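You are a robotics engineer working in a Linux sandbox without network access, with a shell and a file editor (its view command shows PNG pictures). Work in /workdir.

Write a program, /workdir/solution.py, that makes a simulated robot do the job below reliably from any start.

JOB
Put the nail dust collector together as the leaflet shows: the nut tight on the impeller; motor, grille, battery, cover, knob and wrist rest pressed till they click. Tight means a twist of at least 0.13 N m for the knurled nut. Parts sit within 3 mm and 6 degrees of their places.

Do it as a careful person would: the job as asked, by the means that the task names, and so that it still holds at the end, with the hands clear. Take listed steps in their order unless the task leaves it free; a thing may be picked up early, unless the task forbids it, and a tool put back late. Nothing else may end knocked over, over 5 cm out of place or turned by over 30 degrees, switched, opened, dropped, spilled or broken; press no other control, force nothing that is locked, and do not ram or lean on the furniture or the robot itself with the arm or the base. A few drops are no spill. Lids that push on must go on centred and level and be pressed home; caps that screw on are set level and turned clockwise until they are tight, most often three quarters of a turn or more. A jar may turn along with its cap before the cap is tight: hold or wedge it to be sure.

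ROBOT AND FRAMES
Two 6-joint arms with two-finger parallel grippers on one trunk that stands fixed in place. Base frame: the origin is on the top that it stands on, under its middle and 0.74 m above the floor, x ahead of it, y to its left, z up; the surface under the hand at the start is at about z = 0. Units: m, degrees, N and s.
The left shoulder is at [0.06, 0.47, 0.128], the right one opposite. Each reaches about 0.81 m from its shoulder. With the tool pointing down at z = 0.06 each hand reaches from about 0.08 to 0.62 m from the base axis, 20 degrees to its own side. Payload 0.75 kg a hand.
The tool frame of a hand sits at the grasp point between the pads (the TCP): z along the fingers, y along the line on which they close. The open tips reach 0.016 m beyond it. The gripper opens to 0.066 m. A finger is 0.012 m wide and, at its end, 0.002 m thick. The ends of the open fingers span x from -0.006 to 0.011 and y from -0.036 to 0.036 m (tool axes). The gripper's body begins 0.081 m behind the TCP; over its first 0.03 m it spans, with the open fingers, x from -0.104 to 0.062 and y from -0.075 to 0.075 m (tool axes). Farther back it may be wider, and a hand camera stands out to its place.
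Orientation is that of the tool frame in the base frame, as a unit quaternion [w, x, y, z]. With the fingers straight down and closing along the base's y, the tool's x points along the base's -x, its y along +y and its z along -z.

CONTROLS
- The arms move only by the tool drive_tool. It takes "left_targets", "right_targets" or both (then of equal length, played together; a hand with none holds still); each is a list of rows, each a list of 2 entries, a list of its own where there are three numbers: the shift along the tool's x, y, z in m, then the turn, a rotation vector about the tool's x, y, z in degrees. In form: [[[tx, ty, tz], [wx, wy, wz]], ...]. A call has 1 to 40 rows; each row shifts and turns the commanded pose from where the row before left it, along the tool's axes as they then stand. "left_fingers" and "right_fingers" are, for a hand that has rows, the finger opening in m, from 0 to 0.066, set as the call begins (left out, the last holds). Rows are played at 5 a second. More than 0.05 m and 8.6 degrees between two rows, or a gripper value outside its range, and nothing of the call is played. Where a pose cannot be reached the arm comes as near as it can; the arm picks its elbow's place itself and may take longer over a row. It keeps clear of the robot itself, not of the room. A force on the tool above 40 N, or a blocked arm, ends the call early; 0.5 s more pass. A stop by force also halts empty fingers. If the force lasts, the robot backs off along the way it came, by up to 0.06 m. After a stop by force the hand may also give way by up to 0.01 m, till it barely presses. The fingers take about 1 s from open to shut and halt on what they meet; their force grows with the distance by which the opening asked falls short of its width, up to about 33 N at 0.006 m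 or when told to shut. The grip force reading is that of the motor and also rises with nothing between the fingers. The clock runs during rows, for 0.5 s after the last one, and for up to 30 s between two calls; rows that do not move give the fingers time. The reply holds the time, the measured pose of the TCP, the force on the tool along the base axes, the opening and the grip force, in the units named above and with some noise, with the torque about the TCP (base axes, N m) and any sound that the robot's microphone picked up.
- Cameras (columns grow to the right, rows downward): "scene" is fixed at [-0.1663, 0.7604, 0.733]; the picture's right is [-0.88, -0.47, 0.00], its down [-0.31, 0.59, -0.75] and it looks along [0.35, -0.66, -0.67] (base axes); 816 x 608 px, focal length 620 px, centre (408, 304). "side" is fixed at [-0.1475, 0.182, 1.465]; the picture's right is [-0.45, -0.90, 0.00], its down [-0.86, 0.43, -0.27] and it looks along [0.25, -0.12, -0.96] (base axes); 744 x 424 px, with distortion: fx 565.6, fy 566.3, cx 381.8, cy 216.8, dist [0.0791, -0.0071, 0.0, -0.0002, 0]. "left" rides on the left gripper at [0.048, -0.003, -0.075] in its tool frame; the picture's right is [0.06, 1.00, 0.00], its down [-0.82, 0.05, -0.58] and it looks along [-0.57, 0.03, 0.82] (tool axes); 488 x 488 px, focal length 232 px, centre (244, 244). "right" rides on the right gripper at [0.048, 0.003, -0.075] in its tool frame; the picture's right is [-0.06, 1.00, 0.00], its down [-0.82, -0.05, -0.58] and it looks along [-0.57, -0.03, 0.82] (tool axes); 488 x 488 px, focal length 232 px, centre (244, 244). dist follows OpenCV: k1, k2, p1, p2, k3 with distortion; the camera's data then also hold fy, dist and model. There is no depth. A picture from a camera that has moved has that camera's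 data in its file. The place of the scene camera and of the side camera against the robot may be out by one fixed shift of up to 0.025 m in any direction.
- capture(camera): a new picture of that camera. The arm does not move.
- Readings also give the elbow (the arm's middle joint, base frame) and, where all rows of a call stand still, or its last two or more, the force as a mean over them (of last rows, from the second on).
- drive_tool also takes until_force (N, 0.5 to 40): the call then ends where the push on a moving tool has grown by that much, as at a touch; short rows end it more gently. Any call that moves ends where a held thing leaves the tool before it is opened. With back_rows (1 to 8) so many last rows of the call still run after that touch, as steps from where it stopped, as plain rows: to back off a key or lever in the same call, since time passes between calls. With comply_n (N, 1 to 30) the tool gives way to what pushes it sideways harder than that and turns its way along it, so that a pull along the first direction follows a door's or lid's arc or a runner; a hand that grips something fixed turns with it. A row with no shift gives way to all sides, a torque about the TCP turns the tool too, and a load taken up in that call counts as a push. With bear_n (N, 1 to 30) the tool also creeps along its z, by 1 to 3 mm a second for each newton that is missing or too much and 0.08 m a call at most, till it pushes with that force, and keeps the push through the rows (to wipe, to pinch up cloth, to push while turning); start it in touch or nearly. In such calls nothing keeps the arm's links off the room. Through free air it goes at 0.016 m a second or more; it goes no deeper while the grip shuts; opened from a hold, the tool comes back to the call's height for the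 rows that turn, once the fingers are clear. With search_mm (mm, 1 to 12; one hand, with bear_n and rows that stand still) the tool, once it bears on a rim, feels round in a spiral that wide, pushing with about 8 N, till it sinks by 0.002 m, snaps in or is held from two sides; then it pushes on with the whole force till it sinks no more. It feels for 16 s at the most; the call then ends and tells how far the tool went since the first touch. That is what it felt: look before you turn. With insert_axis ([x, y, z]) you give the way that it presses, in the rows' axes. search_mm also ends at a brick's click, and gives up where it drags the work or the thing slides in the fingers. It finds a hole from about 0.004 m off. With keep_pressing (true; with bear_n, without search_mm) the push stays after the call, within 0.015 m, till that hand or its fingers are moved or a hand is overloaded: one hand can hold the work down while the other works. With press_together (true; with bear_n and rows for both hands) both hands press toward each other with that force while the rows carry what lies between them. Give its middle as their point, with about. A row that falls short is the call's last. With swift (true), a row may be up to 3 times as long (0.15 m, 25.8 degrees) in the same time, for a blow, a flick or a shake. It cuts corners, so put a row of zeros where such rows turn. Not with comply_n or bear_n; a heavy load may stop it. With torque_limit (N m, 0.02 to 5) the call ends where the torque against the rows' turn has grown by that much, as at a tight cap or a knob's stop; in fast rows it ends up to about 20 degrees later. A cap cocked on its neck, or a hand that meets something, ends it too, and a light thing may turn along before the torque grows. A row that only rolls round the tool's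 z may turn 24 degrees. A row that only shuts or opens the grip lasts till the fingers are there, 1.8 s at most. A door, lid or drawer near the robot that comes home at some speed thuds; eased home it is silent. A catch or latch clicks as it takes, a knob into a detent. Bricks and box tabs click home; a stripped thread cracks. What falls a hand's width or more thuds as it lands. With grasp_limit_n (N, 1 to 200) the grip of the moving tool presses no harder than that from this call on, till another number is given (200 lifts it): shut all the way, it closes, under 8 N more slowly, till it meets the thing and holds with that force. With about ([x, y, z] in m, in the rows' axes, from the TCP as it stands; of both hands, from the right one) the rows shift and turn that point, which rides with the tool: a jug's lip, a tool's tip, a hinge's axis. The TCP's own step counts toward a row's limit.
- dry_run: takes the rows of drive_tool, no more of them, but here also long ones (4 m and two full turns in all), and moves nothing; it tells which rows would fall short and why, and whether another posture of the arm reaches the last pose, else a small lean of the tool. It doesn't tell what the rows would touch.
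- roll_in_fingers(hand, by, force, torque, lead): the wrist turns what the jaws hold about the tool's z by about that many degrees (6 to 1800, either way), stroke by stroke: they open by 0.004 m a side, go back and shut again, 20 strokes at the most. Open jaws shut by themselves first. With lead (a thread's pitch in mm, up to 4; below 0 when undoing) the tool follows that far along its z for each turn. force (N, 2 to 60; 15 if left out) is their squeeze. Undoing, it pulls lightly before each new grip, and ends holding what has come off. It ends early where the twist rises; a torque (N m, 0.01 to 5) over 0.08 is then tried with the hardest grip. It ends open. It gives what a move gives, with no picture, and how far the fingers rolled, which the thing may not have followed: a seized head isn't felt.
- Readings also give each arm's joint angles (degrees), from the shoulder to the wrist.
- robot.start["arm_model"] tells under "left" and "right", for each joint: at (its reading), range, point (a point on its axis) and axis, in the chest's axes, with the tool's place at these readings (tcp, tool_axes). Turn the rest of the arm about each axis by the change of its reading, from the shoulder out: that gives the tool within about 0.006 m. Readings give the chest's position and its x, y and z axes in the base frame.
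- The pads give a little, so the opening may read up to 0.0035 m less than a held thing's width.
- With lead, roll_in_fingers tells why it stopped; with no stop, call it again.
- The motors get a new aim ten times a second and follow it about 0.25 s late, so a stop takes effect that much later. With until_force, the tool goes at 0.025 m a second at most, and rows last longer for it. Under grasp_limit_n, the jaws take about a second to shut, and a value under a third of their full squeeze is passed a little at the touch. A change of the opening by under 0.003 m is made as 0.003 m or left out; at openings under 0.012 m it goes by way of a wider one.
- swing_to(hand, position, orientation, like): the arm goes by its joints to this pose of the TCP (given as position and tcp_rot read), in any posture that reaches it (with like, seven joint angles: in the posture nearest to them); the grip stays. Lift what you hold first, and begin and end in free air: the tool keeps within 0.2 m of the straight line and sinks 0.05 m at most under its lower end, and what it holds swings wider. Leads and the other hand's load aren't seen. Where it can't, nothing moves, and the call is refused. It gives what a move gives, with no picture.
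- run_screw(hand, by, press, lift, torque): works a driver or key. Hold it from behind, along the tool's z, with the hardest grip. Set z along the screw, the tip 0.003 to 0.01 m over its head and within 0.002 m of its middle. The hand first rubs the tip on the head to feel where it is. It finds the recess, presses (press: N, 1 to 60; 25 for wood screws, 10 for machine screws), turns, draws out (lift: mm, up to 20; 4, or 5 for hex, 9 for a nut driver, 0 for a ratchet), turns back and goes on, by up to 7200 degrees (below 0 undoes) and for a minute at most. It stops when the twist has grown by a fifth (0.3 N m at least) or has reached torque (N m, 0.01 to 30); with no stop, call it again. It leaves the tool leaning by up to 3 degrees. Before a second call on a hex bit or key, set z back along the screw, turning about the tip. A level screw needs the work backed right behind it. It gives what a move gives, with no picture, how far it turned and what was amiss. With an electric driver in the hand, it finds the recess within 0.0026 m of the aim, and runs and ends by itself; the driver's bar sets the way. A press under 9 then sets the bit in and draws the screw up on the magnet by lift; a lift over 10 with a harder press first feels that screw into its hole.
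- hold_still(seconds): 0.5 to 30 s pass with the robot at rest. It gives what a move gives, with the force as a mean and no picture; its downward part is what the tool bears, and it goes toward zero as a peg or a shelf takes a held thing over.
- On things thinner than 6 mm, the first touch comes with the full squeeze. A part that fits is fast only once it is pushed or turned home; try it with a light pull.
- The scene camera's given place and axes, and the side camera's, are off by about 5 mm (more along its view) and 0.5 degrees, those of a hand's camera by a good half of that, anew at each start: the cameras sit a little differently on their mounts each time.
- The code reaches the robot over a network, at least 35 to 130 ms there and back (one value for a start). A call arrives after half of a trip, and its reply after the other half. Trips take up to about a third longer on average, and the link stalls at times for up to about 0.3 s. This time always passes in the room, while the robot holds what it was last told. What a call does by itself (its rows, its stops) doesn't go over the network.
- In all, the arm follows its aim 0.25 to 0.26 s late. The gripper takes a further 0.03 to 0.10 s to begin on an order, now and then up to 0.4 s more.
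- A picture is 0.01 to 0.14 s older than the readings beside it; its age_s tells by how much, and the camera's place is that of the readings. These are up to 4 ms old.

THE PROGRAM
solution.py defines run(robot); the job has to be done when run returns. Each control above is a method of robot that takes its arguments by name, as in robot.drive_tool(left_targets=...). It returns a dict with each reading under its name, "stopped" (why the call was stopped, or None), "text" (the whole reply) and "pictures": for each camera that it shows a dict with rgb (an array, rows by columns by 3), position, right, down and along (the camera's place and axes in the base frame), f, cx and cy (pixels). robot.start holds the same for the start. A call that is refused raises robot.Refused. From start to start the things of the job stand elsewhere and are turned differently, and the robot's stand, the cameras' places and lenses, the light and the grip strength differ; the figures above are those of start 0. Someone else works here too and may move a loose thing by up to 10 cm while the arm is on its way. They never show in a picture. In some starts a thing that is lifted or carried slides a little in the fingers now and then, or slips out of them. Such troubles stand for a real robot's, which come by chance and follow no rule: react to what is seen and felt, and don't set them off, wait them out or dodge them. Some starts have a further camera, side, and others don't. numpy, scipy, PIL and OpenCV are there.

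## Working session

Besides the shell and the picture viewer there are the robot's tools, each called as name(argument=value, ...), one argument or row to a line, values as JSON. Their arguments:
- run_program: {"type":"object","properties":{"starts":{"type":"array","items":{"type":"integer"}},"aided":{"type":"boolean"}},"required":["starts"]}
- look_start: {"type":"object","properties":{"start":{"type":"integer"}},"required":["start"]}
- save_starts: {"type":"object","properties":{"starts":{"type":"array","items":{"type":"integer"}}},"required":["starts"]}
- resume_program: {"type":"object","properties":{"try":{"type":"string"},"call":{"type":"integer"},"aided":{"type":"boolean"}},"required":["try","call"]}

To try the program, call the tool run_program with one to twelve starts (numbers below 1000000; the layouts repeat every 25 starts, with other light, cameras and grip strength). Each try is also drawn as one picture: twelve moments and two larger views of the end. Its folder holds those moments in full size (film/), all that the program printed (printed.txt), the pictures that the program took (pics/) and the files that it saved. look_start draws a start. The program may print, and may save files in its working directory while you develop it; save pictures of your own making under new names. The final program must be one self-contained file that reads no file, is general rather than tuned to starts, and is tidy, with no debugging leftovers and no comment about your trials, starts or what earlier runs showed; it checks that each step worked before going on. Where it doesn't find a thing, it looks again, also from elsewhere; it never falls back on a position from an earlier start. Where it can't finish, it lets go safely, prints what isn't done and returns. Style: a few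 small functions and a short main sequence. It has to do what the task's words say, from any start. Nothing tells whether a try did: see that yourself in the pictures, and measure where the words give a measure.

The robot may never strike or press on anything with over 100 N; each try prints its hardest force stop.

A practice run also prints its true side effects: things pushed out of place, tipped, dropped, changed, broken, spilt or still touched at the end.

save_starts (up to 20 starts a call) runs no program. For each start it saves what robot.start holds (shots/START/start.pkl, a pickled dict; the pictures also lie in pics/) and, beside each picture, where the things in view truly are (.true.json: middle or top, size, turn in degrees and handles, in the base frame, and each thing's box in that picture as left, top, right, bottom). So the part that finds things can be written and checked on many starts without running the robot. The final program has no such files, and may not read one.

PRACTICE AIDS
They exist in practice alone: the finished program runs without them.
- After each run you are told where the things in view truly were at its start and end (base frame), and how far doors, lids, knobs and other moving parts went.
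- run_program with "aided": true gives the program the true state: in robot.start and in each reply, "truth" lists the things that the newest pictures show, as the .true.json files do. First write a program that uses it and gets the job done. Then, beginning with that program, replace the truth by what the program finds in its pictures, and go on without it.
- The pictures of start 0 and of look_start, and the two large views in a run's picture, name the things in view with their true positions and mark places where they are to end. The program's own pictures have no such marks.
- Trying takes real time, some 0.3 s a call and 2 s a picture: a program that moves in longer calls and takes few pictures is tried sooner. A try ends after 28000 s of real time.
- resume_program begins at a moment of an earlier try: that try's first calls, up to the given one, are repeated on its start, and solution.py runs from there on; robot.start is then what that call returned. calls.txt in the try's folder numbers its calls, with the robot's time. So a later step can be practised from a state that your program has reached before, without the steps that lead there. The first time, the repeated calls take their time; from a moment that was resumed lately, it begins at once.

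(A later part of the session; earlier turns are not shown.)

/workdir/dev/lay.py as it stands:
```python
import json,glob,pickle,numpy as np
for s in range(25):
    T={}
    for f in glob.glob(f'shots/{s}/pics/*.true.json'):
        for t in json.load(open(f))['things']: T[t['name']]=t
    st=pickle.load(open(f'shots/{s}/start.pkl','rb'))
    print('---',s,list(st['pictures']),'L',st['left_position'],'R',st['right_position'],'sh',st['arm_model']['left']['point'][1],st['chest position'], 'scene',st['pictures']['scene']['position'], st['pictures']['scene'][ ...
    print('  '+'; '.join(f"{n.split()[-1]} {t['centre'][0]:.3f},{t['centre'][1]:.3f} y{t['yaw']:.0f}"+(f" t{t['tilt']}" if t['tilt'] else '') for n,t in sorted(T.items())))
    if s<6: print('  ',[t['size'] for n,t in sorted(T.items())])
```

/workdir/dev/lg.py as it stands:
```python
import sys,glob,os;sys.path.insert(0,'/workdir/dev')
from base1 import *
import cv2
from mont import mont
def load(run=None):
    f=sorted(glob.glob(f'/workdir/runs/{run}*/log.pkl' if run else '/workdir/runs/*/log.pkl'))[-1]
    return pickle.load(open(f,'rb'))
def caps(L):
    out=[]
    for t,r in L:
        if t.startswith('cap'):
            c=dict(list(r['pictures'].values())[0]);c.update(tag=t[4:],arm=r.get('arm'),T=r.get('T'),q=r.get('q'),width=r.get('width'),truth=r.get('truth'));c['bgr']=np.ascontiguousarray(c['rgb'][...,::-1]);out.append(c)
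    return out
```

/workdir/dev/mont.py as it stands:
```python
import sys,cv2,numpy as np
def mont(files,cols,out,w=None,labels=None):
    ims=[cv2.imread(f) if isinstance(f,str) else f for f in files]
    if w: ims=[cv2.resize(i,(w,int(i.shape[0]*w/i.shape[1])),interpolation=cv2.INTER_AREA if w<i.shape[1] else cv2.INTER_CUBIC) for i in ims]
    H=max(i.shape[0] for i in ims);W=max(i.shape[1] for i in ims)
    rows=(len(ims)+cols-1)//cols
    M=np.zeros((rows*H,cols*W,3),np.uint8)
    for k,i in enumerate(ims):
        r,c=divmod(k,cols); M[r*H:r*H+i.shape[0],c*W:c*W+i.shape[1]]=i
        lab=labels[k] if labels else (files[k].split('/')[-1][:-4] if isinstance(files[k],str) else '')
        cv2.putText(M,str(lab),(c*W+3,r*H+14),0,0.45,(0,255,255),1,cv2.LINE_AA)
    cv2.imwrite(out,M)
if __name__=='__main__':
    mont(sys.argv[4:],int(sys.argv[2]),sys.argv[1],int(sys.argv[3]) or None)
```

```bash
cd /workdir && cat dev/p2.py && cat dev/ba.py && python dev/lay.py | head -60 && ls start0/pics runs/005_start0 && cat shots/0/pics/000_scene.true.json | head -c 3000
```

```text
from ba import *
LL=load('005');C=caps(LL);W=pickle.load(open('dev/W005.pkl','rb'))
ims=[]
def do(name,ks,E,model,p0,free,box,Rs0=(10,6,4,3),flat=True):
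    P,D,s,pk=model(p0);Ts=[]
    def prior(j,T):
        A=W[ks[j]]@T;return np.r_[(A[2,:3]-E[2,:3])/(.003 if flat else .03),(A[2,3]-E[2,3])/1.]*.5
    for j,k in enumerate(ks): Ts.append(fit(C[k],inv(W[k])@E,P,D,s,pk,Rs=Rs0,mask=name!='grille',prior=lambda T:prior(j,T)*3)[0])
    print(name,end=' ');p,Ts=ba([C[k] for k in ks],Ts,model,p0,free,Rs=(3,2,2),prior=prior,mask=name!='grille')
    P,D,s,pk=model(p)
    for k,T in zip(ks,Ts):
        A=W[k]@T;print('   ',A[:3,3],A[2,:3])
    for k,T in list(zip(ks,Ts))[-2:]:
        u=proj(C[k],ap(T,P));m=((u.min(0)+u.max(0))/2).astype(int);h=box;m=np.clip(m,h,488-h)
        ims.append(cv2.resize(draw(C[k],T,P,visible(P,inv(T)[:3,3],s,pk),z=max(2,200//h),box=(m[0]-h,m[1]-h,m[0]+h,m[1]+h)),(400,400)))
O=lambda p:type('o',(),p)
def cyl(r,z0,z1):return (0,0,r,r,r,z0,z1)
def m(p):
    g=O(p);return *cat([circle(0,0,g.rt,9),circle(0,0,g.h,9,4),circle(0,0,g.rb,0)]),[cyl(11.5,0,9)],[]
do('nut',[14,16],pose(np.eye(3),[128,-285,0]),m,dict(rt=11.6,h=3.3,rb=12),['rt','h','rb'],40)
def m(p):
    g=O(p);return *cat([circle(0,0,g.rt,g.z),circle(0,0,g.rb,0)]),[cyl(11.2,0,g.z)],[]
do('knob',[18,17],pose(np.eye(3),[59,-129,0]),m,dict(rt=11.3,z=16,rb=12),['rt','rb'],40)
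def m(p):
    g=O(p);return *cat([outline(0,0,g.a,g.b,3,16,(12,7,1)),outline(0,0,g.a2,g.b2,3,0,(12,7,1))]),[(0,0,38,22,3,0,16)],[]
do('cover',[19,20],pose(Rz(42),[222,-394,0]),m,dict(a=38.5,b=22.5,a2=38.5,b2=22.5),['a','b','a2','b2'],100)
def m(p):
    g=O(p);return *cat([circle(0,0,g.R,g.z,16),circle(0,0,g.r,g.h),circle(0,0,g.k,g.h,4),circle(0,0,g.r,g.z)]),[cyl(g.R,0,g.z),cyl(g.r,0,g.h)],[]
do('impeller',[26,27],pose(np.eye(3),[333,190,0]),m,dict(R=52,z=2,r=12,h=12,k=3.2),['R','z','r','h','k'],110)
def m(p):
    g=O(p);return *cat([outline(0,0,62.5,62.5,0,g.z,(14,14,0)),outline(0,0,62.5,62.5,0,0,(14,14,0)),outline(0,0,g.i,g.i,0,g.z,(14,14,0)),outline(0,0,g.b,g.i,0,g.z,(0,14,0)),circle(0,0,g.r,g.h)]),[(0,0,62.5,62.5,0,0,g.z),cyl(g.r,0,g.h)],[]
do('filter',[28,29],pose(Rz(6),[137,173,0]),m,dict(z=12,i=57.5,b=4,r=9,h=26),['z','i','b','r','h'],150)
def m(p):
    g=O(p);return *cat([outline(0,0,66.5,66.5,0,g.z,(14,14,0)),outline(0,0,66.5,66.5,0,0,(14,14,0)),outline(0,0,g.i,g.i,0,g.z,(14,14,0)),circle(0,0,g.r,g.h)]),[(0,0,66.5,66.5,0,0,g.z),cyl(g.r,0,g.h)],[]
do('grille',[30,31],pose(Rz(43),[265,444,0]),m,dict(z=5,i=60.5,r=16,h=17),['z','i','r','h'],160)
def m(p):
    g=O(p);L=[outline(0,0,g.a,g.a,1,0,(6,6,0)),outline(0,0,g.a,g.a,1,g.t,(6,6,0)),circle(0,0,g.r,g.h),circle(0,0,g.r,g.t),circle(0,0,g.s2,g.e,3)]
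    for s in(1,-1):
        for r,zz in ((g.r,np.linspace(8,16,5)),(g.s,np.linspace(21,28,4)),(g.s2,np.linspace(31,38,4))):L.append((np.c_[0*zz+s*r,0*zz,zz],np.tile([0,0,1.],(len(zz),1))))
    return *cat(L),[(0,0,g.a,g.a,1,0,g.t),cyl(g.r,0,g.h),cyl(g.s,0,g.e)],[]
R=Rz(9)@Rx(90);R=Rz(9)@Rx(90)
do('motor',[13,14,15],pose(R,np.array([166,-293,16])-R@[0,0,20]+[6,0,0]),m,dict(a=16,t=6,r=15,h=19,s=2.5,s2=2.8,e=40),['t','r','h','s','s2','e'],55,Rs0=(14,10,6,4,3),flat=False)
mont(ims,5,'dev/m.png')
from geo import *
def ba(views,Ts,model,p0,free,Rs=(4,3,2,2),prior=None,mask=True,fixT=False):
    p=dict(p0)
    for R in Rs:
        P,D,solid,pockets=model(p);obs=[]
        for c,T in zip(views,Ts):
            vis=visible(P,inv(T)[:3,3],solid,pockets)
            e,n,ok,st=edges(c,ap(T,P[vis]),D[vis]@T[:3,:3].T,R,mask)
            obs.append((np.flatnonzero(vis)[ok],e[ok],n[ok],np.sqrt(np.minimum(st[ok],12)/12)))
        def res(x):
            q={**p,**{k:p[k]+v for k,v in zip(free,x)}};P=model(q)[0];out=[x[:len(free)]*.01]
            for j,(c,T,(i,e,n,w)) in enumerate(zip(views,Ts,obs)):
                d=x[len(free)+6*j:][:6];Tn=T@twist(d)
                out.append(w*((proj(c,ap(Tn,P[i]))-e)*n).sum(1))
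                if prior:out.append(prior(j,Tn))
                if fixT:out.append(d*1e3)
            return np.concatenate(out)
        r=least_squares(res,np.zeros(len(free)+6*len(views)),loss='cauchy',f_scale=R/6,x_scale=np.r_[np.ones(len(free)),np.tile([1,1,1,.01,.01,.01],len(views))],max_nfev=15)
        p.update({k:p[k]+v for k,v in zip(free,r.x)});Ts=[T@twist(r.x[len(free)+6*j:][:6]) for j,T in enumerate(Ts)]
    cov=np.linalg.pinv(r.jac.T@r.jac)*.25**2
    print(' '.join(f'{k}={p[k]:.2f}({np.sqrt(cov[i,i]):.2f})' for i,k in enumerate(free)),'med res',np.median(np.abs(r.fun)))
    return p,Ts
def cat(L): return np.vstack([p for p,d in L]),np.vstack([d for p,d in L])
--- 0 ['scene', 'right', 'left', 'side'] L [0.345, 0.0715, 0.2289] R [0.3302, -0.3128, 0.2321] sh [0.06, 0.47, 0.0] [0.0001, 0.0001, 0.1282] scene [-0.1663  0.7604  0.733 ] 620.3 232.3
  cover 0.222,-0.394 y-48; pack 0.273,-0.235 y82; housing 0.260,-0.050 y-90; leaflet 0.591,-0.064 y-93; impeller 0.333,0.190 y-176; knob 0.059,-0.129 y172; motor 0.180,-0.300 y-82 t95; grille 0.265,0.444 y43; nut 0.128,-0.285 y-142; filter 0.137,0.173 y-84; rest 0.368,-0.378 y-95
   [[0.045, 0.077, 0.016], [0.038, 0.07, 0.042], [0.21, 0.19, 0.081], [0.42, 0.193, 0.265], [0.104, 0.104, 0.012], [0.024, 0.024, 0.016], [0.032, 0.032, 0.04], [0.133, 0.133, 0.017], [0.024, 0.024, 0.009], [0.125, 0.125, 0.026], [0.18, 0.038, 0.026]]
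--- 1 ['scene', 'right', 'left', 'side'] L [0.3423, 0.0857, 0.2296] R [0.3601, -0.21, 0.231] sh [0.06, 0.47, 0.0] [-0.0, -0.0001, 0.128] scene [0.0659 0.9469 1.1106] 835.2 232.3
  cover 0.299,-0.226 y-80; pack 0.083,-0.184 y95; housing 0.260,-0.050 y-90; leaflet 0.592,0.015 y-96; impeller 0.399,0.176 y173; knob 0.116,-0.352 y61; motor 0.167,-0.239 y165 t95; grille 0.355,0.364 y-15; nut 0.444,0.002 y162; filter 0.229,0.186 y11; rest 0.448,-0.341 y53
   [[0.045, 0.077, 0.016], [0.038, 0.07, 0.042], [0.21, 0.19, 0.081], [0.42, 0.193, 0.265], [0.104, 0.104, 0.012], [0.024, 0.024, 0.016], [0.032, 0.032, 0.04], [0.133, 0.133, 0.017], [0.024, 0.024, 0.009], [0.125, 0.125, 0.026], [0.18, 0.038, 0.026]]
--- 2 ['scene', 'right', 'left', 'side'] L [0.3353, 0.1101, 0.2639] R [0.3137, -0.16, 0.231] sh [0.06, 0.47, 0.0] [0.0001, -0.0, 0.1281] scene [-0.1999  0.6591  0.7053] 728.4 232.3
  cover 0.231,-0.219 y-165; pack 0.140,-0.171 y84; housing 0.260,0.000 y-90; leaflet 0.600,-0.008 y-91; impeller 0.388,0.235 y-97; knob 0.225,-0.363 y-46; motor 0.406,-0.141 y-76 t95; grille 0.400,0.428 y-160; nut 0.271,-0.410 y12; filter 0.208,0.275 y161; rest 0.454,-0.285 y-5
   [[0.045, 0.077, 0.016], [0.038, 0.07, 0.042], [0.21, 0.19, 0.081], [0.42, 0.193, 0.265], [0.104, 0.104, 0.012], [0.024, 0.024, 0.016], [0.032, 0.032, 0.04], [0.133, 0.133, 0.017], [0.024, 0.024, 0.009], [0.125, 0.125, 0.026], [0.18, 0.038, 0.026]]
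--- 3 ['scene', 'right', 'left', 'side'] L [0.3615, 0.2096, 0.2309] R [0.3474, -0.0515, 0.2292] sh [0.06, 0.47, 0.0] [-0.0001, -0.0001, 0.128] scene [-0.5467 -0.5129  0.9365] 835.2 232.3
  cover 0.317,-0.239 y-41; pack 0.085,-0.034 y-8; housing 0.310,0.100 y-90; leaflet 0.654,0.056 y-93; impeller 0.334,0.300 y-1; knob 0.101,-0.223 y29; motor 0.141,-0.112 y22 t95; grille 0.337,0.495 y74; nut 0.464,0.025 y128; filter 0.085,0.206 y-88; rest 0.421,-0.107 y167
   [[0.045, 0.077, 0.016], [0.038, 0.07, 0.042], [0.21, 0.19, 0.081], [0.42, 0.193, 0.265], [0.104, 0.104, 0.012], [0.024, 0.024, 0.016], [0.032, 0.032, 0.04], [0.133, 0.133, 0.017], [0.024, 0.024, 0.009], [0.125, 0.125, 0.026], [0.18, 0.038, 0.026]]
--- 4 ['scene', 'right', 'left', 'side'] L [0.2749, 0.0897, 0.2825] R [0.3218, -0.1446, 0.2312] sh [0.06, 0.47, 0.0] [-0.0, 0.0001, 0.1282] scene [-0.3529  0.7536  1.1721] 835.2 232.3
  cover 0.187,-0.216 y5; pack 0.006,-0.273 y-72; housing 0.160,0.050 y-90; leaflet 0.496,0.127 y-94; impeller 0.226,0.255 y-94; knob -0.094,-0.042 y54; motor 0.093,-0.333 y89 t95; grille 0.256,0.433 y25; nut 0.082,-0.102 y161; filter -0.036,0.271 y-37; rest 0.375,-0.237 y-173
   [[0.045, 0.077, 0.016], [0.038, 0.07, 0.042], [0.21, 0.19, 0.081], [0.42, 0.193, 0.265], [0.104, 0.104, 0.012], [0.024, 0.024, 0.016], [0.032, 0.032, 0.04], [0.133, 0.133, 0.017], [0.024, 0.024, 0.009], [0.125, 0.125, 0.026], [0.18, 0.038, 0.026]]
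--- 5 ['scene', 'right', 'left', 'side'] L [0.333, 0.1171, 0.2295] R [0.3278, -0.128, 0.2306] sh [0.06, 0.47, 0.0] [-0.0, -0.0001, 0.1279] scene [-0.183  -0.9724  1.4772] 835.2 232.3
  cover 0.353,-0.200 y178; pack 0.485,0.014 y-12; housing 0.310,0.000 y-90; leaflet 0.658,0.057 y-89; impeller 0.368,0.201 y155; knob 0.492,-0.151 y7; motor 0.202,-0.275 y168 t95; grille 0.286,0.436 y98; nut 0.408,-0.278 y-69; filter 0.076,0.159 y-49; rest 0.493,-0.275 y108
   [[0.045, 0.077, 0.016], [0.038, 0.07, 0.042], [0.21, 0.19, 0.081], [0.42, 0.193, 0.265], [0.104, 0.104, 0.012], [0.024, 0.024, 0.016], [0.032, 0.032, 0.04], [0.133, 0.133, 0.017], [0.024, 0.024, 0.009], [0.125, 0.125, 0.026], [0.18, 0.038, 0.026]]
--- 6 ['scene', 'right', 'left', 'side'] L [0.3181, 0.1542, 0.2305] R [0.3289, -0.1256, 0.2577] sh [0.06, 0.47, 0.0] [-0.0, 0.0002, 0.1279] scene [-0.4727 -1.0423  1.3496] 835.2 232.3
  cover 0.475,-0.049 y105; pack 0.319,-0.205 y65; housing 0.310,0.000 y-90; leaflet 0.653,0.043 y-93; impeller 0.421,0.205 y-107; knob 0.068,-0.218 y142; motor 0.153,-0.117 y-127 t95; grille 0.284,0.394 y85; nut 0.272,-0.385 y41; filter 0.191,0.205 y-92; rest 0.443,-0.352 y-109
--- 7 ['scene', 'right', 'left', 'side'] L [0.3448, 0.0715, 0.2291] R [0.339, -0.244, 0.2314] sh [0.06, 0.47, 0.0] [0.0, 0.0, 0.1281] scene [-0.015  -0.6616  0.9101] 662.4 232.3
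  cover 0.061,-0.258 y87; pack 0.308,-0.515 y174; housing 0.310,-0.100 y-90; leaflet 0.627,-0.163 y-93; impeller 0.446,0.090 y-85; knob 0.137,-0.324 y179; motor 0.467,-0.178 y-38 t95; grille 0.302,0.328 y73; nut 0.442,-0.439 y48; filter 0.140,0.102 y96; rest 0.310,-0.337 y17
--- 8 ['scene', 'right', 'left', 'side'] L [0.3442, 0.2378, 0.2313] R [0.2769, -0.0773, 0.2644] sh [0.06, 0.47, 0.0] [0.0001, -0.0001, 0.1278] scene [ 0.5015 -0.6169  0.8478] 594.7 232.3
  cover 0.298,-0.212 y-118; pack 0.244,-0.435 y41; housing 0.260,0.000 y-90; leaflet 0.600,-0.012 y-88; impeller 0.402,0.208 y-158; knob 0.159,-0.258 y-8; motor 0.095,-0.093 y6 t95; grille 0.427,0.428 y19; nut 0.026,-0.121 y49; filter 0.216,0.310 y16; rest 0.431,-0.117 y-102
--- 9 ['scene', 'right', 'left', 'side'] L [0.3594, 0.2127, 0.2305] R [0.3255, -0.1353, 0.269] sh [0.06, 0.47, 0.0] [0.0, 0.0, 0.1281] scene [-0.1899  0.9138  1.1163] 835.2 232.3
  cover 0.350,-0.172 y-107; pack 0.221,-0.329 y48; housing 0.310,0.000 y-90; leaflet 0.645,0.095 y-89; impeller 0.332,0.257 y-119; knob 0.015,-0.139 y-116; motor 0.474,-0.093 y-123 t95; grille 0.285,0.500 y-148; nut 0.228,-0.159 y-44; filter 0.110,0.169 y-168; rest 0.391,-0.320 y-99
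--- 10 ['scene', 'right', 'left', 'side'] L [0.3491, 0.0483, 0.2295] R [0.3114, -0.2799, 0.337] sh [0.06, 0.47, 0.0] [-0.0001, -0.0001, 0.128] scene [-0.4769 -1.2753  1.1904] 835.2 232.3
  cover 0.260,-0.463 y-122; pack 0.360,-0.404 y-54; housing 0.310,-0.100 y-90; leaflet 0.638,-0.085 y-90; impeller 0.355,0.171 y178; knob 0.461,-0.093 y60; motor 0.073,-0.164 y-52 t95; grille 0.285,0.315 y-88; nut 0.558,-0.380 y134; filter 0.136,0.132 y65; rest 0.449,-0.343 y-80
--- 11 ['scene', 'right', 'left', 'side'] L [0.3416, 0.0889, 0.2295] R [0.396, -0.3009, 0.2307] sh [0.06, 0.47, 0.0] [0.0, -0.0001, 0.128] scene [-0.2609 -0.4891  0.7873] 688.0 232.3
  cover 0.168,-0.353 y-144; pack 0.076,-0.223 y72; housing 0.210,0.000 y-90; leaflet 0.554,0.028 y-90; impeller 0.337,0.238 y49; knob 0.403,-0.060 y-163; motor 0.320,-0.366 y26 t95; grille 0.322,0.434 y-67; nut 0.147,-0.276 y122; filter 0.085,0.253 y135; rest 0.290,-0.226 y102
--- 12 ['scene', 'right', 'left', 'side'] L [0.3186, 0.1525, 0.2304] R [0.3163, -0.1556, 0.2305] sh [0.06, 0.47, 0.0] [0.0, -0.0, 0.128] scene [ 0.6152 -1.1728  1.248 ] 835.2 232.3
  cover 0.409,-0.312 y-147; pack 0.421,-0.212 y122; housing 0.310,0.000 y-90; leaflet 0.620,0.023 y-91; impeller 0.429,0.233 y-92; knob 0.173,-0.367 y62; motor 0.495,-0.284 y162 t95; grille 0.284,0.447 y18; nut 0.210,-0.311 y161; filter 0.265,0.263 y159; rest 0.123,-0.172 y-99
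--- 13 ['scene', 'right', 'left', 'side'] L [0.3248, 0.1382, 0.2303] R [0.3211, -0.145, 0.2312] sh [0.06, 0.47, 0.0] [-0.0, -0.0001, 0.1283] scene [-0.0505  0.5747  0.9137] 694.4 232.3
  cover 0.022,-0.248 y43; pack 0.219,-0.347 y-141; housing 0.210,0.000 y-90; leaflet 0.519,0.015 y-90; impeller 0.340,0.206 y-79; knob 0.331,-0.208 y44; motor 0.307,-0.325 y52 t95; grille 0.375,0.382 y106; nut 0.104,-0.164 y178; filter 0.178,0.249 y17; rest 0.361,-0.066 y88
--- 14 ['scene', 'right', 'left', 'side'] L [0.3699, 0.3797, 0.2797] R [0.3493, -0.0377, 0.2285] sh [0.06, 0.47, 0.0] [-0.0, -0.0001, 0.128] scene [-0.3963  0.8244  1.1789] 835.2 232.3
  cover 0.296,-0.295 y-139; pack 0.478,0.131 y143; housing 0.310,0.100 y-90; leaflet 0.643,0.117 y-92; impeller 0.409,0.337 y15; knob 0.299,-0.075 y-44; motor 0.085,0.052 y161 t95; grille 0.359,0.581 y-48; nut 0.230,-0.106 y149; filter 0.092,0.223 y166; rest 0.434,-0.162 y-89
--- 15 ['scene', 'right', 'left', 'side'] L [0.2874, 0.0155, 0.2288] R [0.3294, -0.3548, 0.2595] sh [0.06, 0.47, 0.0] [0.0002, 0.0003, 0.1281] scene [0.1129 1.0256 0.8869] 835.2 232.3
  cover 0.427,-0.323 y-43; pack 0.187,-0.348 y41; housing 0.310,-0.100 y-90; leaflet 0.627,-0.142 y-90; impeller 0.439,0.107 y-115; knob 0.338,-0.304 y-1; motor 0.058,-0.169 y153 t95; grille 0.459,0.307 y-170; nut 0.463,-0.112 y-174; filter 0.157,0.141 y105; rest 0.257,-0.471 y-20
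--- 16 ['scene', 'right', 'left', 'side'] L [0.3983, 0.306, 0.2307] R [0.3493, -0.0424, 0.2317] sh [0.06, 0.47, 0.0] [-0.0003, 0.0002, 0.1282] scene [ 0.6563 -0.3701  0.8265] 614.0 232.3
  cover 0.287,-0.168 y-150; pack 0.354,-0.280 y-73; housing 0.310,0.050 y-90; leaflet 0.623,0.050 y-86; impeller 0.385,0.309 y-94; knob 0.389,-0.145 y106; motor 0.123,0.014 y179 t95; grille 0.380,0.501 y62; nut 0.187,-0.086 y118; filter 0.207,0.285 y95; rest 0.473,-0.096 y87
--- 17 ['scene', 'right', 'left', 'side'] L [0.2841, 0.0504, 0.2749] R [0.2767, -0.2208, 0.3105] sh [0.06, 0.47, 0.0] [0.0001, 0.0, 0.1279] scene [ 0.6616 -0.639   0.7587] 571.1 232.3
  cover 0.161,-0.347 y65; pack 0.560,-0.350 y1; housing 0.310,-0.100 y-90; leaflet 0.647,-0.047 y-91; impeller 0.418,0.146 y8; knob 0.262,-0.465 y34; motor 0.476,-0.102 y160 t95; grille 0.253,0.295 y4; nut 0.215,-0.447 y-9; filter 0.196,0.122 y111; rest 0.346,-0.310 y-149
--- 18 ['scene', 'right', 'left', 'side'] L [0.3368, 0.1058, 0.2297] R [0.2936, -0.1974, 0.2849] sh [0.06, 0.47, 0.0] [0.0, 0.0, 0.1281] scene [-0.1921  0.5443  0.816 ] 688.9 232.3
  cover 0.213,-0.429 y149; pack 0.191,-0.253 y174; housing 0.260,-0.050 y-90; leaflet 0.591,-0.140 y-85; impeller 0.430,0.177 y-82; knob 0.108,-0.116 y-56; motor 0.412,-0.127 y-129 t95; grille 0.343,0.360 y-115; nut -0.025,-0.246 y165; filter 0.154,0.177 y160; rest 0.387,-0.295 y-119
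--- 19 ['scene', 'right', 'left', 'side'] L [0.349, 0.0483, 0.2286] R [0.3366, -0.314, 0.3037] sh [0.06, 0.47, 0.0] [-0.0001, -0.0, 0.1282] scene [ 0.6071 -0.8257  0.6852] 585.4 232.3
  cover 0.218,-0.416 y-79; pack 0.419,-0.304 y128; housing 0.310,-0.100 y-90; leaflet 0.625,-0.015 y-92; impeller 0.369,0.170 y-64; knob 0.304,-0.256 y12; motor 0.299,-0.373 y107 t95; grille 0.469,0.390 y-53; nut 0.099,-0.334 y25; filter 0.196,0.170 y134; rest 0.458,-0.439 y147
--- 20 ['scene', 'right', 'left', 'side'] L [0.3421, 0.0865, 0.2294] R [0.3129, -0.1623, 0.2307] sh [0.06, 0.47, 0.0] [0.0001, -0.0, 0.1281] scene [ 0.5827 -0.4546  0.8988] 609.1 232.3
  cover 0.419,-0.161 y90; pack 0.421,-0.011 y-127; housing 0.260,-0.050 y-90; leaflet 0.583,-0.027 y-89; impeller 0.320,0.168 y-63; knob 0.019,-0.316 y-28; motor 0.526,-0.290 y137 t95; grille 0.500,0.353 y76; nut 0.096,-0.349 y90; filter 0.116,0.245 y8; rest 0.284,-0.319 y-81
--- 21 ['scene', 'right', 'left', 'side'] L [0.3164, 0.1575, 0.278] R [0.3408, -0.0851, 0.2294] sh [0.06, 0.47, 0.0] [-0.0001, 0.0, 0.128] scene [-0.3709 -0.8293  0.8012] 835.2 232.3
  cover 0.219,-0.225 y52; pack 0.171,-0.117 y-104; housing 0.260,0.050 y-90; leaflet 0.602,0.011 y-88; impeller 0.378,0.271 y-147; knob 0.091,-0.070 y-56; motor 0.261,-0.110 y177 t95; grille 0.292,0.463 y-122; nut 0.078,-0.304 y93; filter 0.024,0.162 y-50; rest 0.384,-0.222 y-93
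--- 22 ['scene', 'right', 'left', 'side'] L [0.3427, 0.0831, 0.2295] R [0.3035, -0.1815, 0.2959] sh [0.06, 0.47, 0.0] [0.0001, -0.0, 0.128] scene [-0.2885  0.8522  1.1083] 835.2 232.3
  cover 0.242,-0.206 y-65; pack 0.503,-0.186 y-118; housing 0.310,0.000 y-90; leaflet 0.661,0.033 y-89; impeller 0.475,0.231 y-108; knob 0.326,-0.148 y-38; motor 0.096,-0.216 y48 t95; grille 0.263,0.453 y-24; nut 0.394,-0.190 y148; filter 0.193,0.212 y69; rest 0.298,-0.370 y110
--- 23 ['scene', 'right', 'left', 'side'] L [0.3096, 0.2821, 0.3259] R [0.2845, -0.0388, 0.2581] sh [0.06, 0.47, 0.0] [0.0001, -0.0001, 0.1279] scene [-0.4298 -0.5181  1.0616] 835.2 232.3
  cover 0.121,-0.211 y66; pack 0.373,0.187 y22; housing 0.210,0.100 y-90; leaflet 0.563,0.132 y-89; impeller 0.357,0.303 y-93; knob 0.272,-0.038 y144; motor 0.271,-0.156 y102 t95; grille 0.283,0.492 y-108; nut -0.082,0.042 y-68; filter 0.008,0.193 y-56; rest 0.384,-0.058 y-115
--- 24 ['scene', 'right', 'left', 'side'] L [0.3383, 0.0983, 0.2295] R [0.3158, -0.1557, 0.2308] sh [0.06, 0.47, 0.0] [0.0001, -0.0001, 0.1279] scene [ 0.6637 -1.244   1.1411] 835.2 232.3
  cover 0.031,-0.249 y155; pack 0.378,-0.182 y89; housing 0.310,0.000 y-90; leaflet 0.646,-0.031 y-88; impeller 0.448,0.179 y-87; knob 0.244,-0.199 y-82; motor 0.469,-0.140 y126 t95; grille 0.328,0.401 y-77; nut 0.296,-0.187 y-150; filter 0.237,0.237 y-94; rest 0.388,-0.290 y5
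runs/005_start0:
calls.txt
film
film.png
log.pkl
pics
printed.txt
solution.py

start0/pics:
000_left.json
000_left.png
000_right.json
000_right.png
000_scene.json
000_scene.png
000_side.json
000_side.png
{"time_s": 0.0, "things": [{"name": "fan impeller", "centre": [0.333, 0.19, 0.006], "size": [0.104, 0.104, 0.012], "yaw": -176.0, "tilt": 0, "foot_top_z": [0.0, 0.012], "box": [269, 316, 309, 362]}, {"name": "pleated filter", "centre": [0.137, 0.173, 0.013], "size": [0.125, 0.125, 0.026], "yaw": -84.0, "tilt": 0, "foot_top_z": [0.0, 0.026], "box": [355, 333, 457, 414]}, {"name": "fan motor", "centre": [0.18, -0.3, 0.015], "size": [0.032, 0.032, 0.04], "yaw": -82.0, "tilt": 95, "foot_top_z": [-0.003, 0.032], "box": [484, 208, 501, 226]}, {"name": "knurled nut", "centre": [0.128, -0.285, 0.005], "size": [0.024, 0.024, 0.009], "yaw": -142.0, "tilt": 0, "foot_top_z": [0.0, 0.009], "box": [509, 224, 521, 233]}, {"name": "intake grille", "centre": [0.265, 0.444, 0.009], "size": [0.133, 0.133, 0.017], "yaw": 43.0, "tilt": 0, "foot_top_z": [0.0, 0.017], "box": [181, 422, 286, 526]}, {"name": "battery pack", "centre": [0.273, -0.235, 0.021], "size": [0.038, 0.07, 0.042], "yaw": 82.0, "tilt": 0, "foot_top_z": [0.0, 0.042], "box": [423, 198, 461, 225]}, {"name": "battery cover", "centre": [0.222, -0.394, 0.008], "size": [0.045, 0.077, 0.016], "yaw": -48.0, "tilt": 0, "foot_top_z": [0.0, 0.016], "box": [473, 181, 513, 202]}, {"name": "fan knob", "centre": [0.059, -0.129, 0.008], "size": [0.024, 0.024, 0.016], "yaw": 172.0, "tilt": 0, "foot_top_z": [0.0, 0.016], "box": [513, 272, 527, 286]}, {"name": "wrist rest", "centre": [0.368, -0.378, 0.013], "size": [0.18, 0.038, 0.026], "yaw": -95.0, "tilt": 0, "foot_top_z": [0.0, 0.026], "box": [404, 156, 457, 200]}, {"name": "dust collector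 housing", "centre": [0.26, -0.05, 0.041], "size": [0.21, 0.19, 0.081], "yaw": -90.0, "tilt": 0, "foot_top_z": [0.0, 0.081], "box": [341, 204, 475, 321]}, {"name": "dust collector leaflet", "centre": [0.591, -0.064, 0.133], "size": [0.42, 0.193, 0.265], "yaw": -93.0, "tilt": 0, "foot_top_z": [0.0, 0.265], "box": [135, 64, 364, 295]}]}
```

View /workdir/start0/pics/000_scene.png

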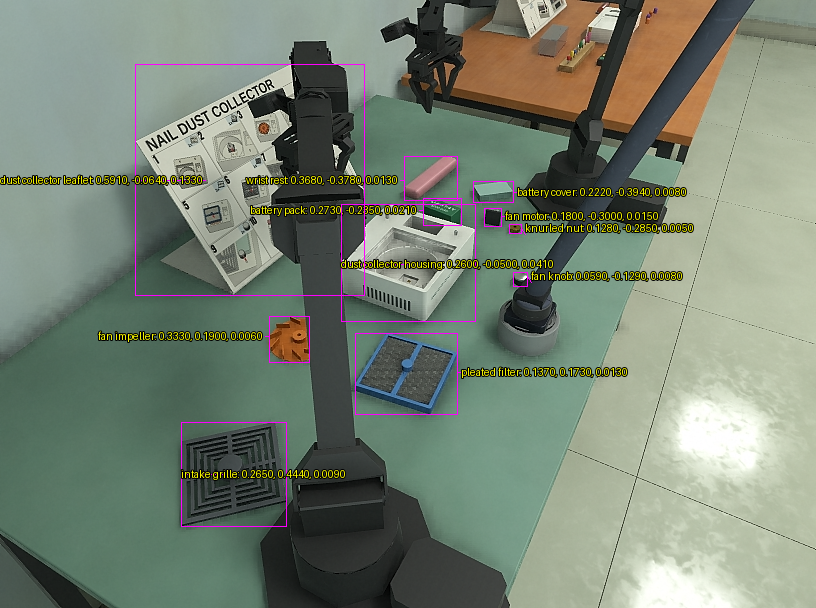

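```bash
cd /workdir && cat > dev/v1.py <<'E'
from lg import *
C=caps(load('005'))
mont([C[k]['bgr'] for k in (13,14,15,17,19,21,24,26,28,30,5,9)],4,'dev/m.png',labels=[13,14,15,17,19,21,24,26,28,30,5,9])
print([(i,c['tag']) for i,c in enumerate(C)])
E
python dev/v1.py; cat dev/leaf.py; ls pics runs/004_start0/pics runs/003_start0/pics
```

```text
[(0, 'H'), (1, 'H'), (2, 'H'), (3, 'H'), (4, 'H'), (5, 'H'), (6, 'H'), (7, 'H'), (8, 'H'), (9, 'H'), (10, 'H'), (11, 'H'), (12, 'H'), (13, 'motor'), (14, 'motor'), (15, 'motor'), (16, 'nut'), (17, 'knob'), (18, 'knob'), (19, 'cover'), (20, 'cover'), (21, 'rest'), (22, 'H'), (23, 'H'), (24, 'H'), (25, 'H'), (26, 'impeller'), (27, 'impeller'), (28, 'filter'), (29, 'filter'), (30, 'grille'), (31, 'grille')]
import json,cv2,numpy as np,sys
sys.path.insert(0,'dev')
from mont import mont
fs=[f'runs/003_start0/pics/{n:03d}_right.png' for n in (3,6,8,10,12,15,17,19)]
mont([cv2.rotate(cv2.imread(f),cv2.ROTATE_180) for f in fs[:6]],3,'dev/m.png',650)
fs=[f'runs/003_start0/pics/{n:03d}_right.png' for n in (23,25,27,29,32,34,36,39,42)]+[f'runs/003_start0/pics/{n:03d}_left.png' for n in (46,48,50)]
mont(fs,4,'dev/m2.png')
pics:

runs/003_start0/pics:
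000_left.json
000_left.png
000_right.json
000_right.png
000_scene.json
000_scene.png
000_side.json
000_side.png
003_right.json
003_right.png
006_right.json
006_right.png
008_right.json
008_right.png
010_right.json
010_right.png
012_right.json
012_right.png
015_right.json
015_right.png
017_right.json
017_right.png
019_right.json
019_right.png
023_right.json
023_right.png
025_right.json
025_right.png
027_right.json
027_right.png
029_right.json
029_right.png
032_right.json
032_right.png
034_right.json
034_right.png
036_right.json
036_right.png
039_right.json
039_right.png
042_right.json
042_right.png
046_left.json
046_left.png
048_left.json
048_left.png
050_left.json
050_left.png

runs/004_start0/pics:
000_left.json
000_left.png
000_right.json
000_right.png
000_scene.json
000_scene.png
000_side.json
000_side.png
```

View /workdir/dev/m.png

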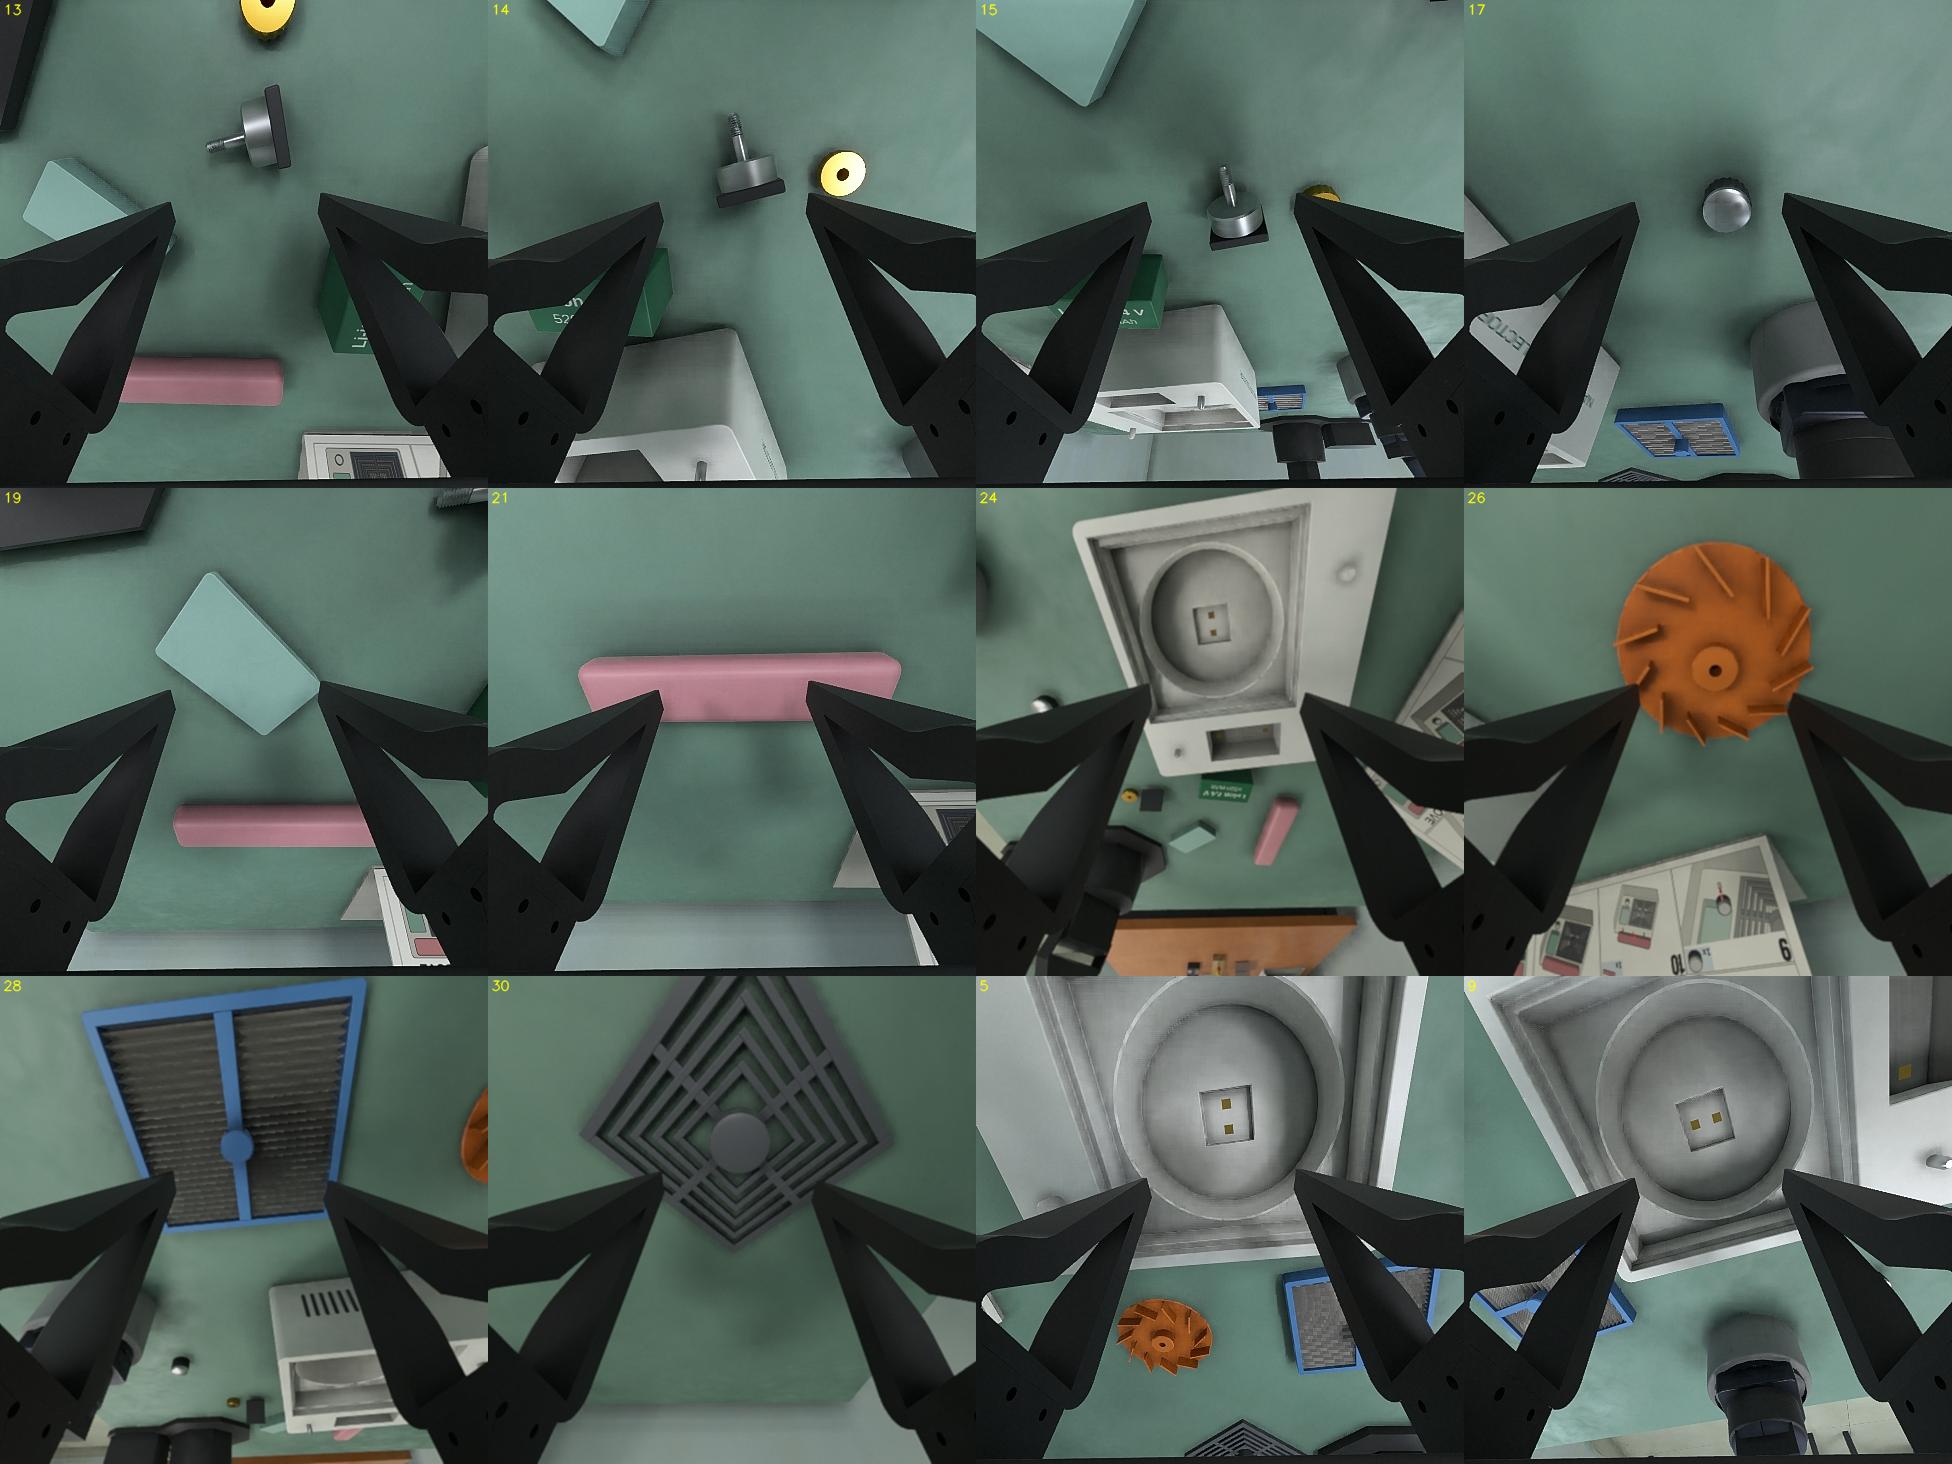

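```bash
cd /workdir && python - <<'E'
import sys;sys.path.insert(0,'dev')
from mont import mont
import cv2
fs=[f'runs/003_start0/pics/{n:03d}_right.png' for n in (3,6,8,10,12,15)]
mont([cv2.rotate(cv2.imread(f),cv2.ROTATE_180) for f in fs[:6]],3,'dev/m.png',650)
E
```

```text
(no output)
```

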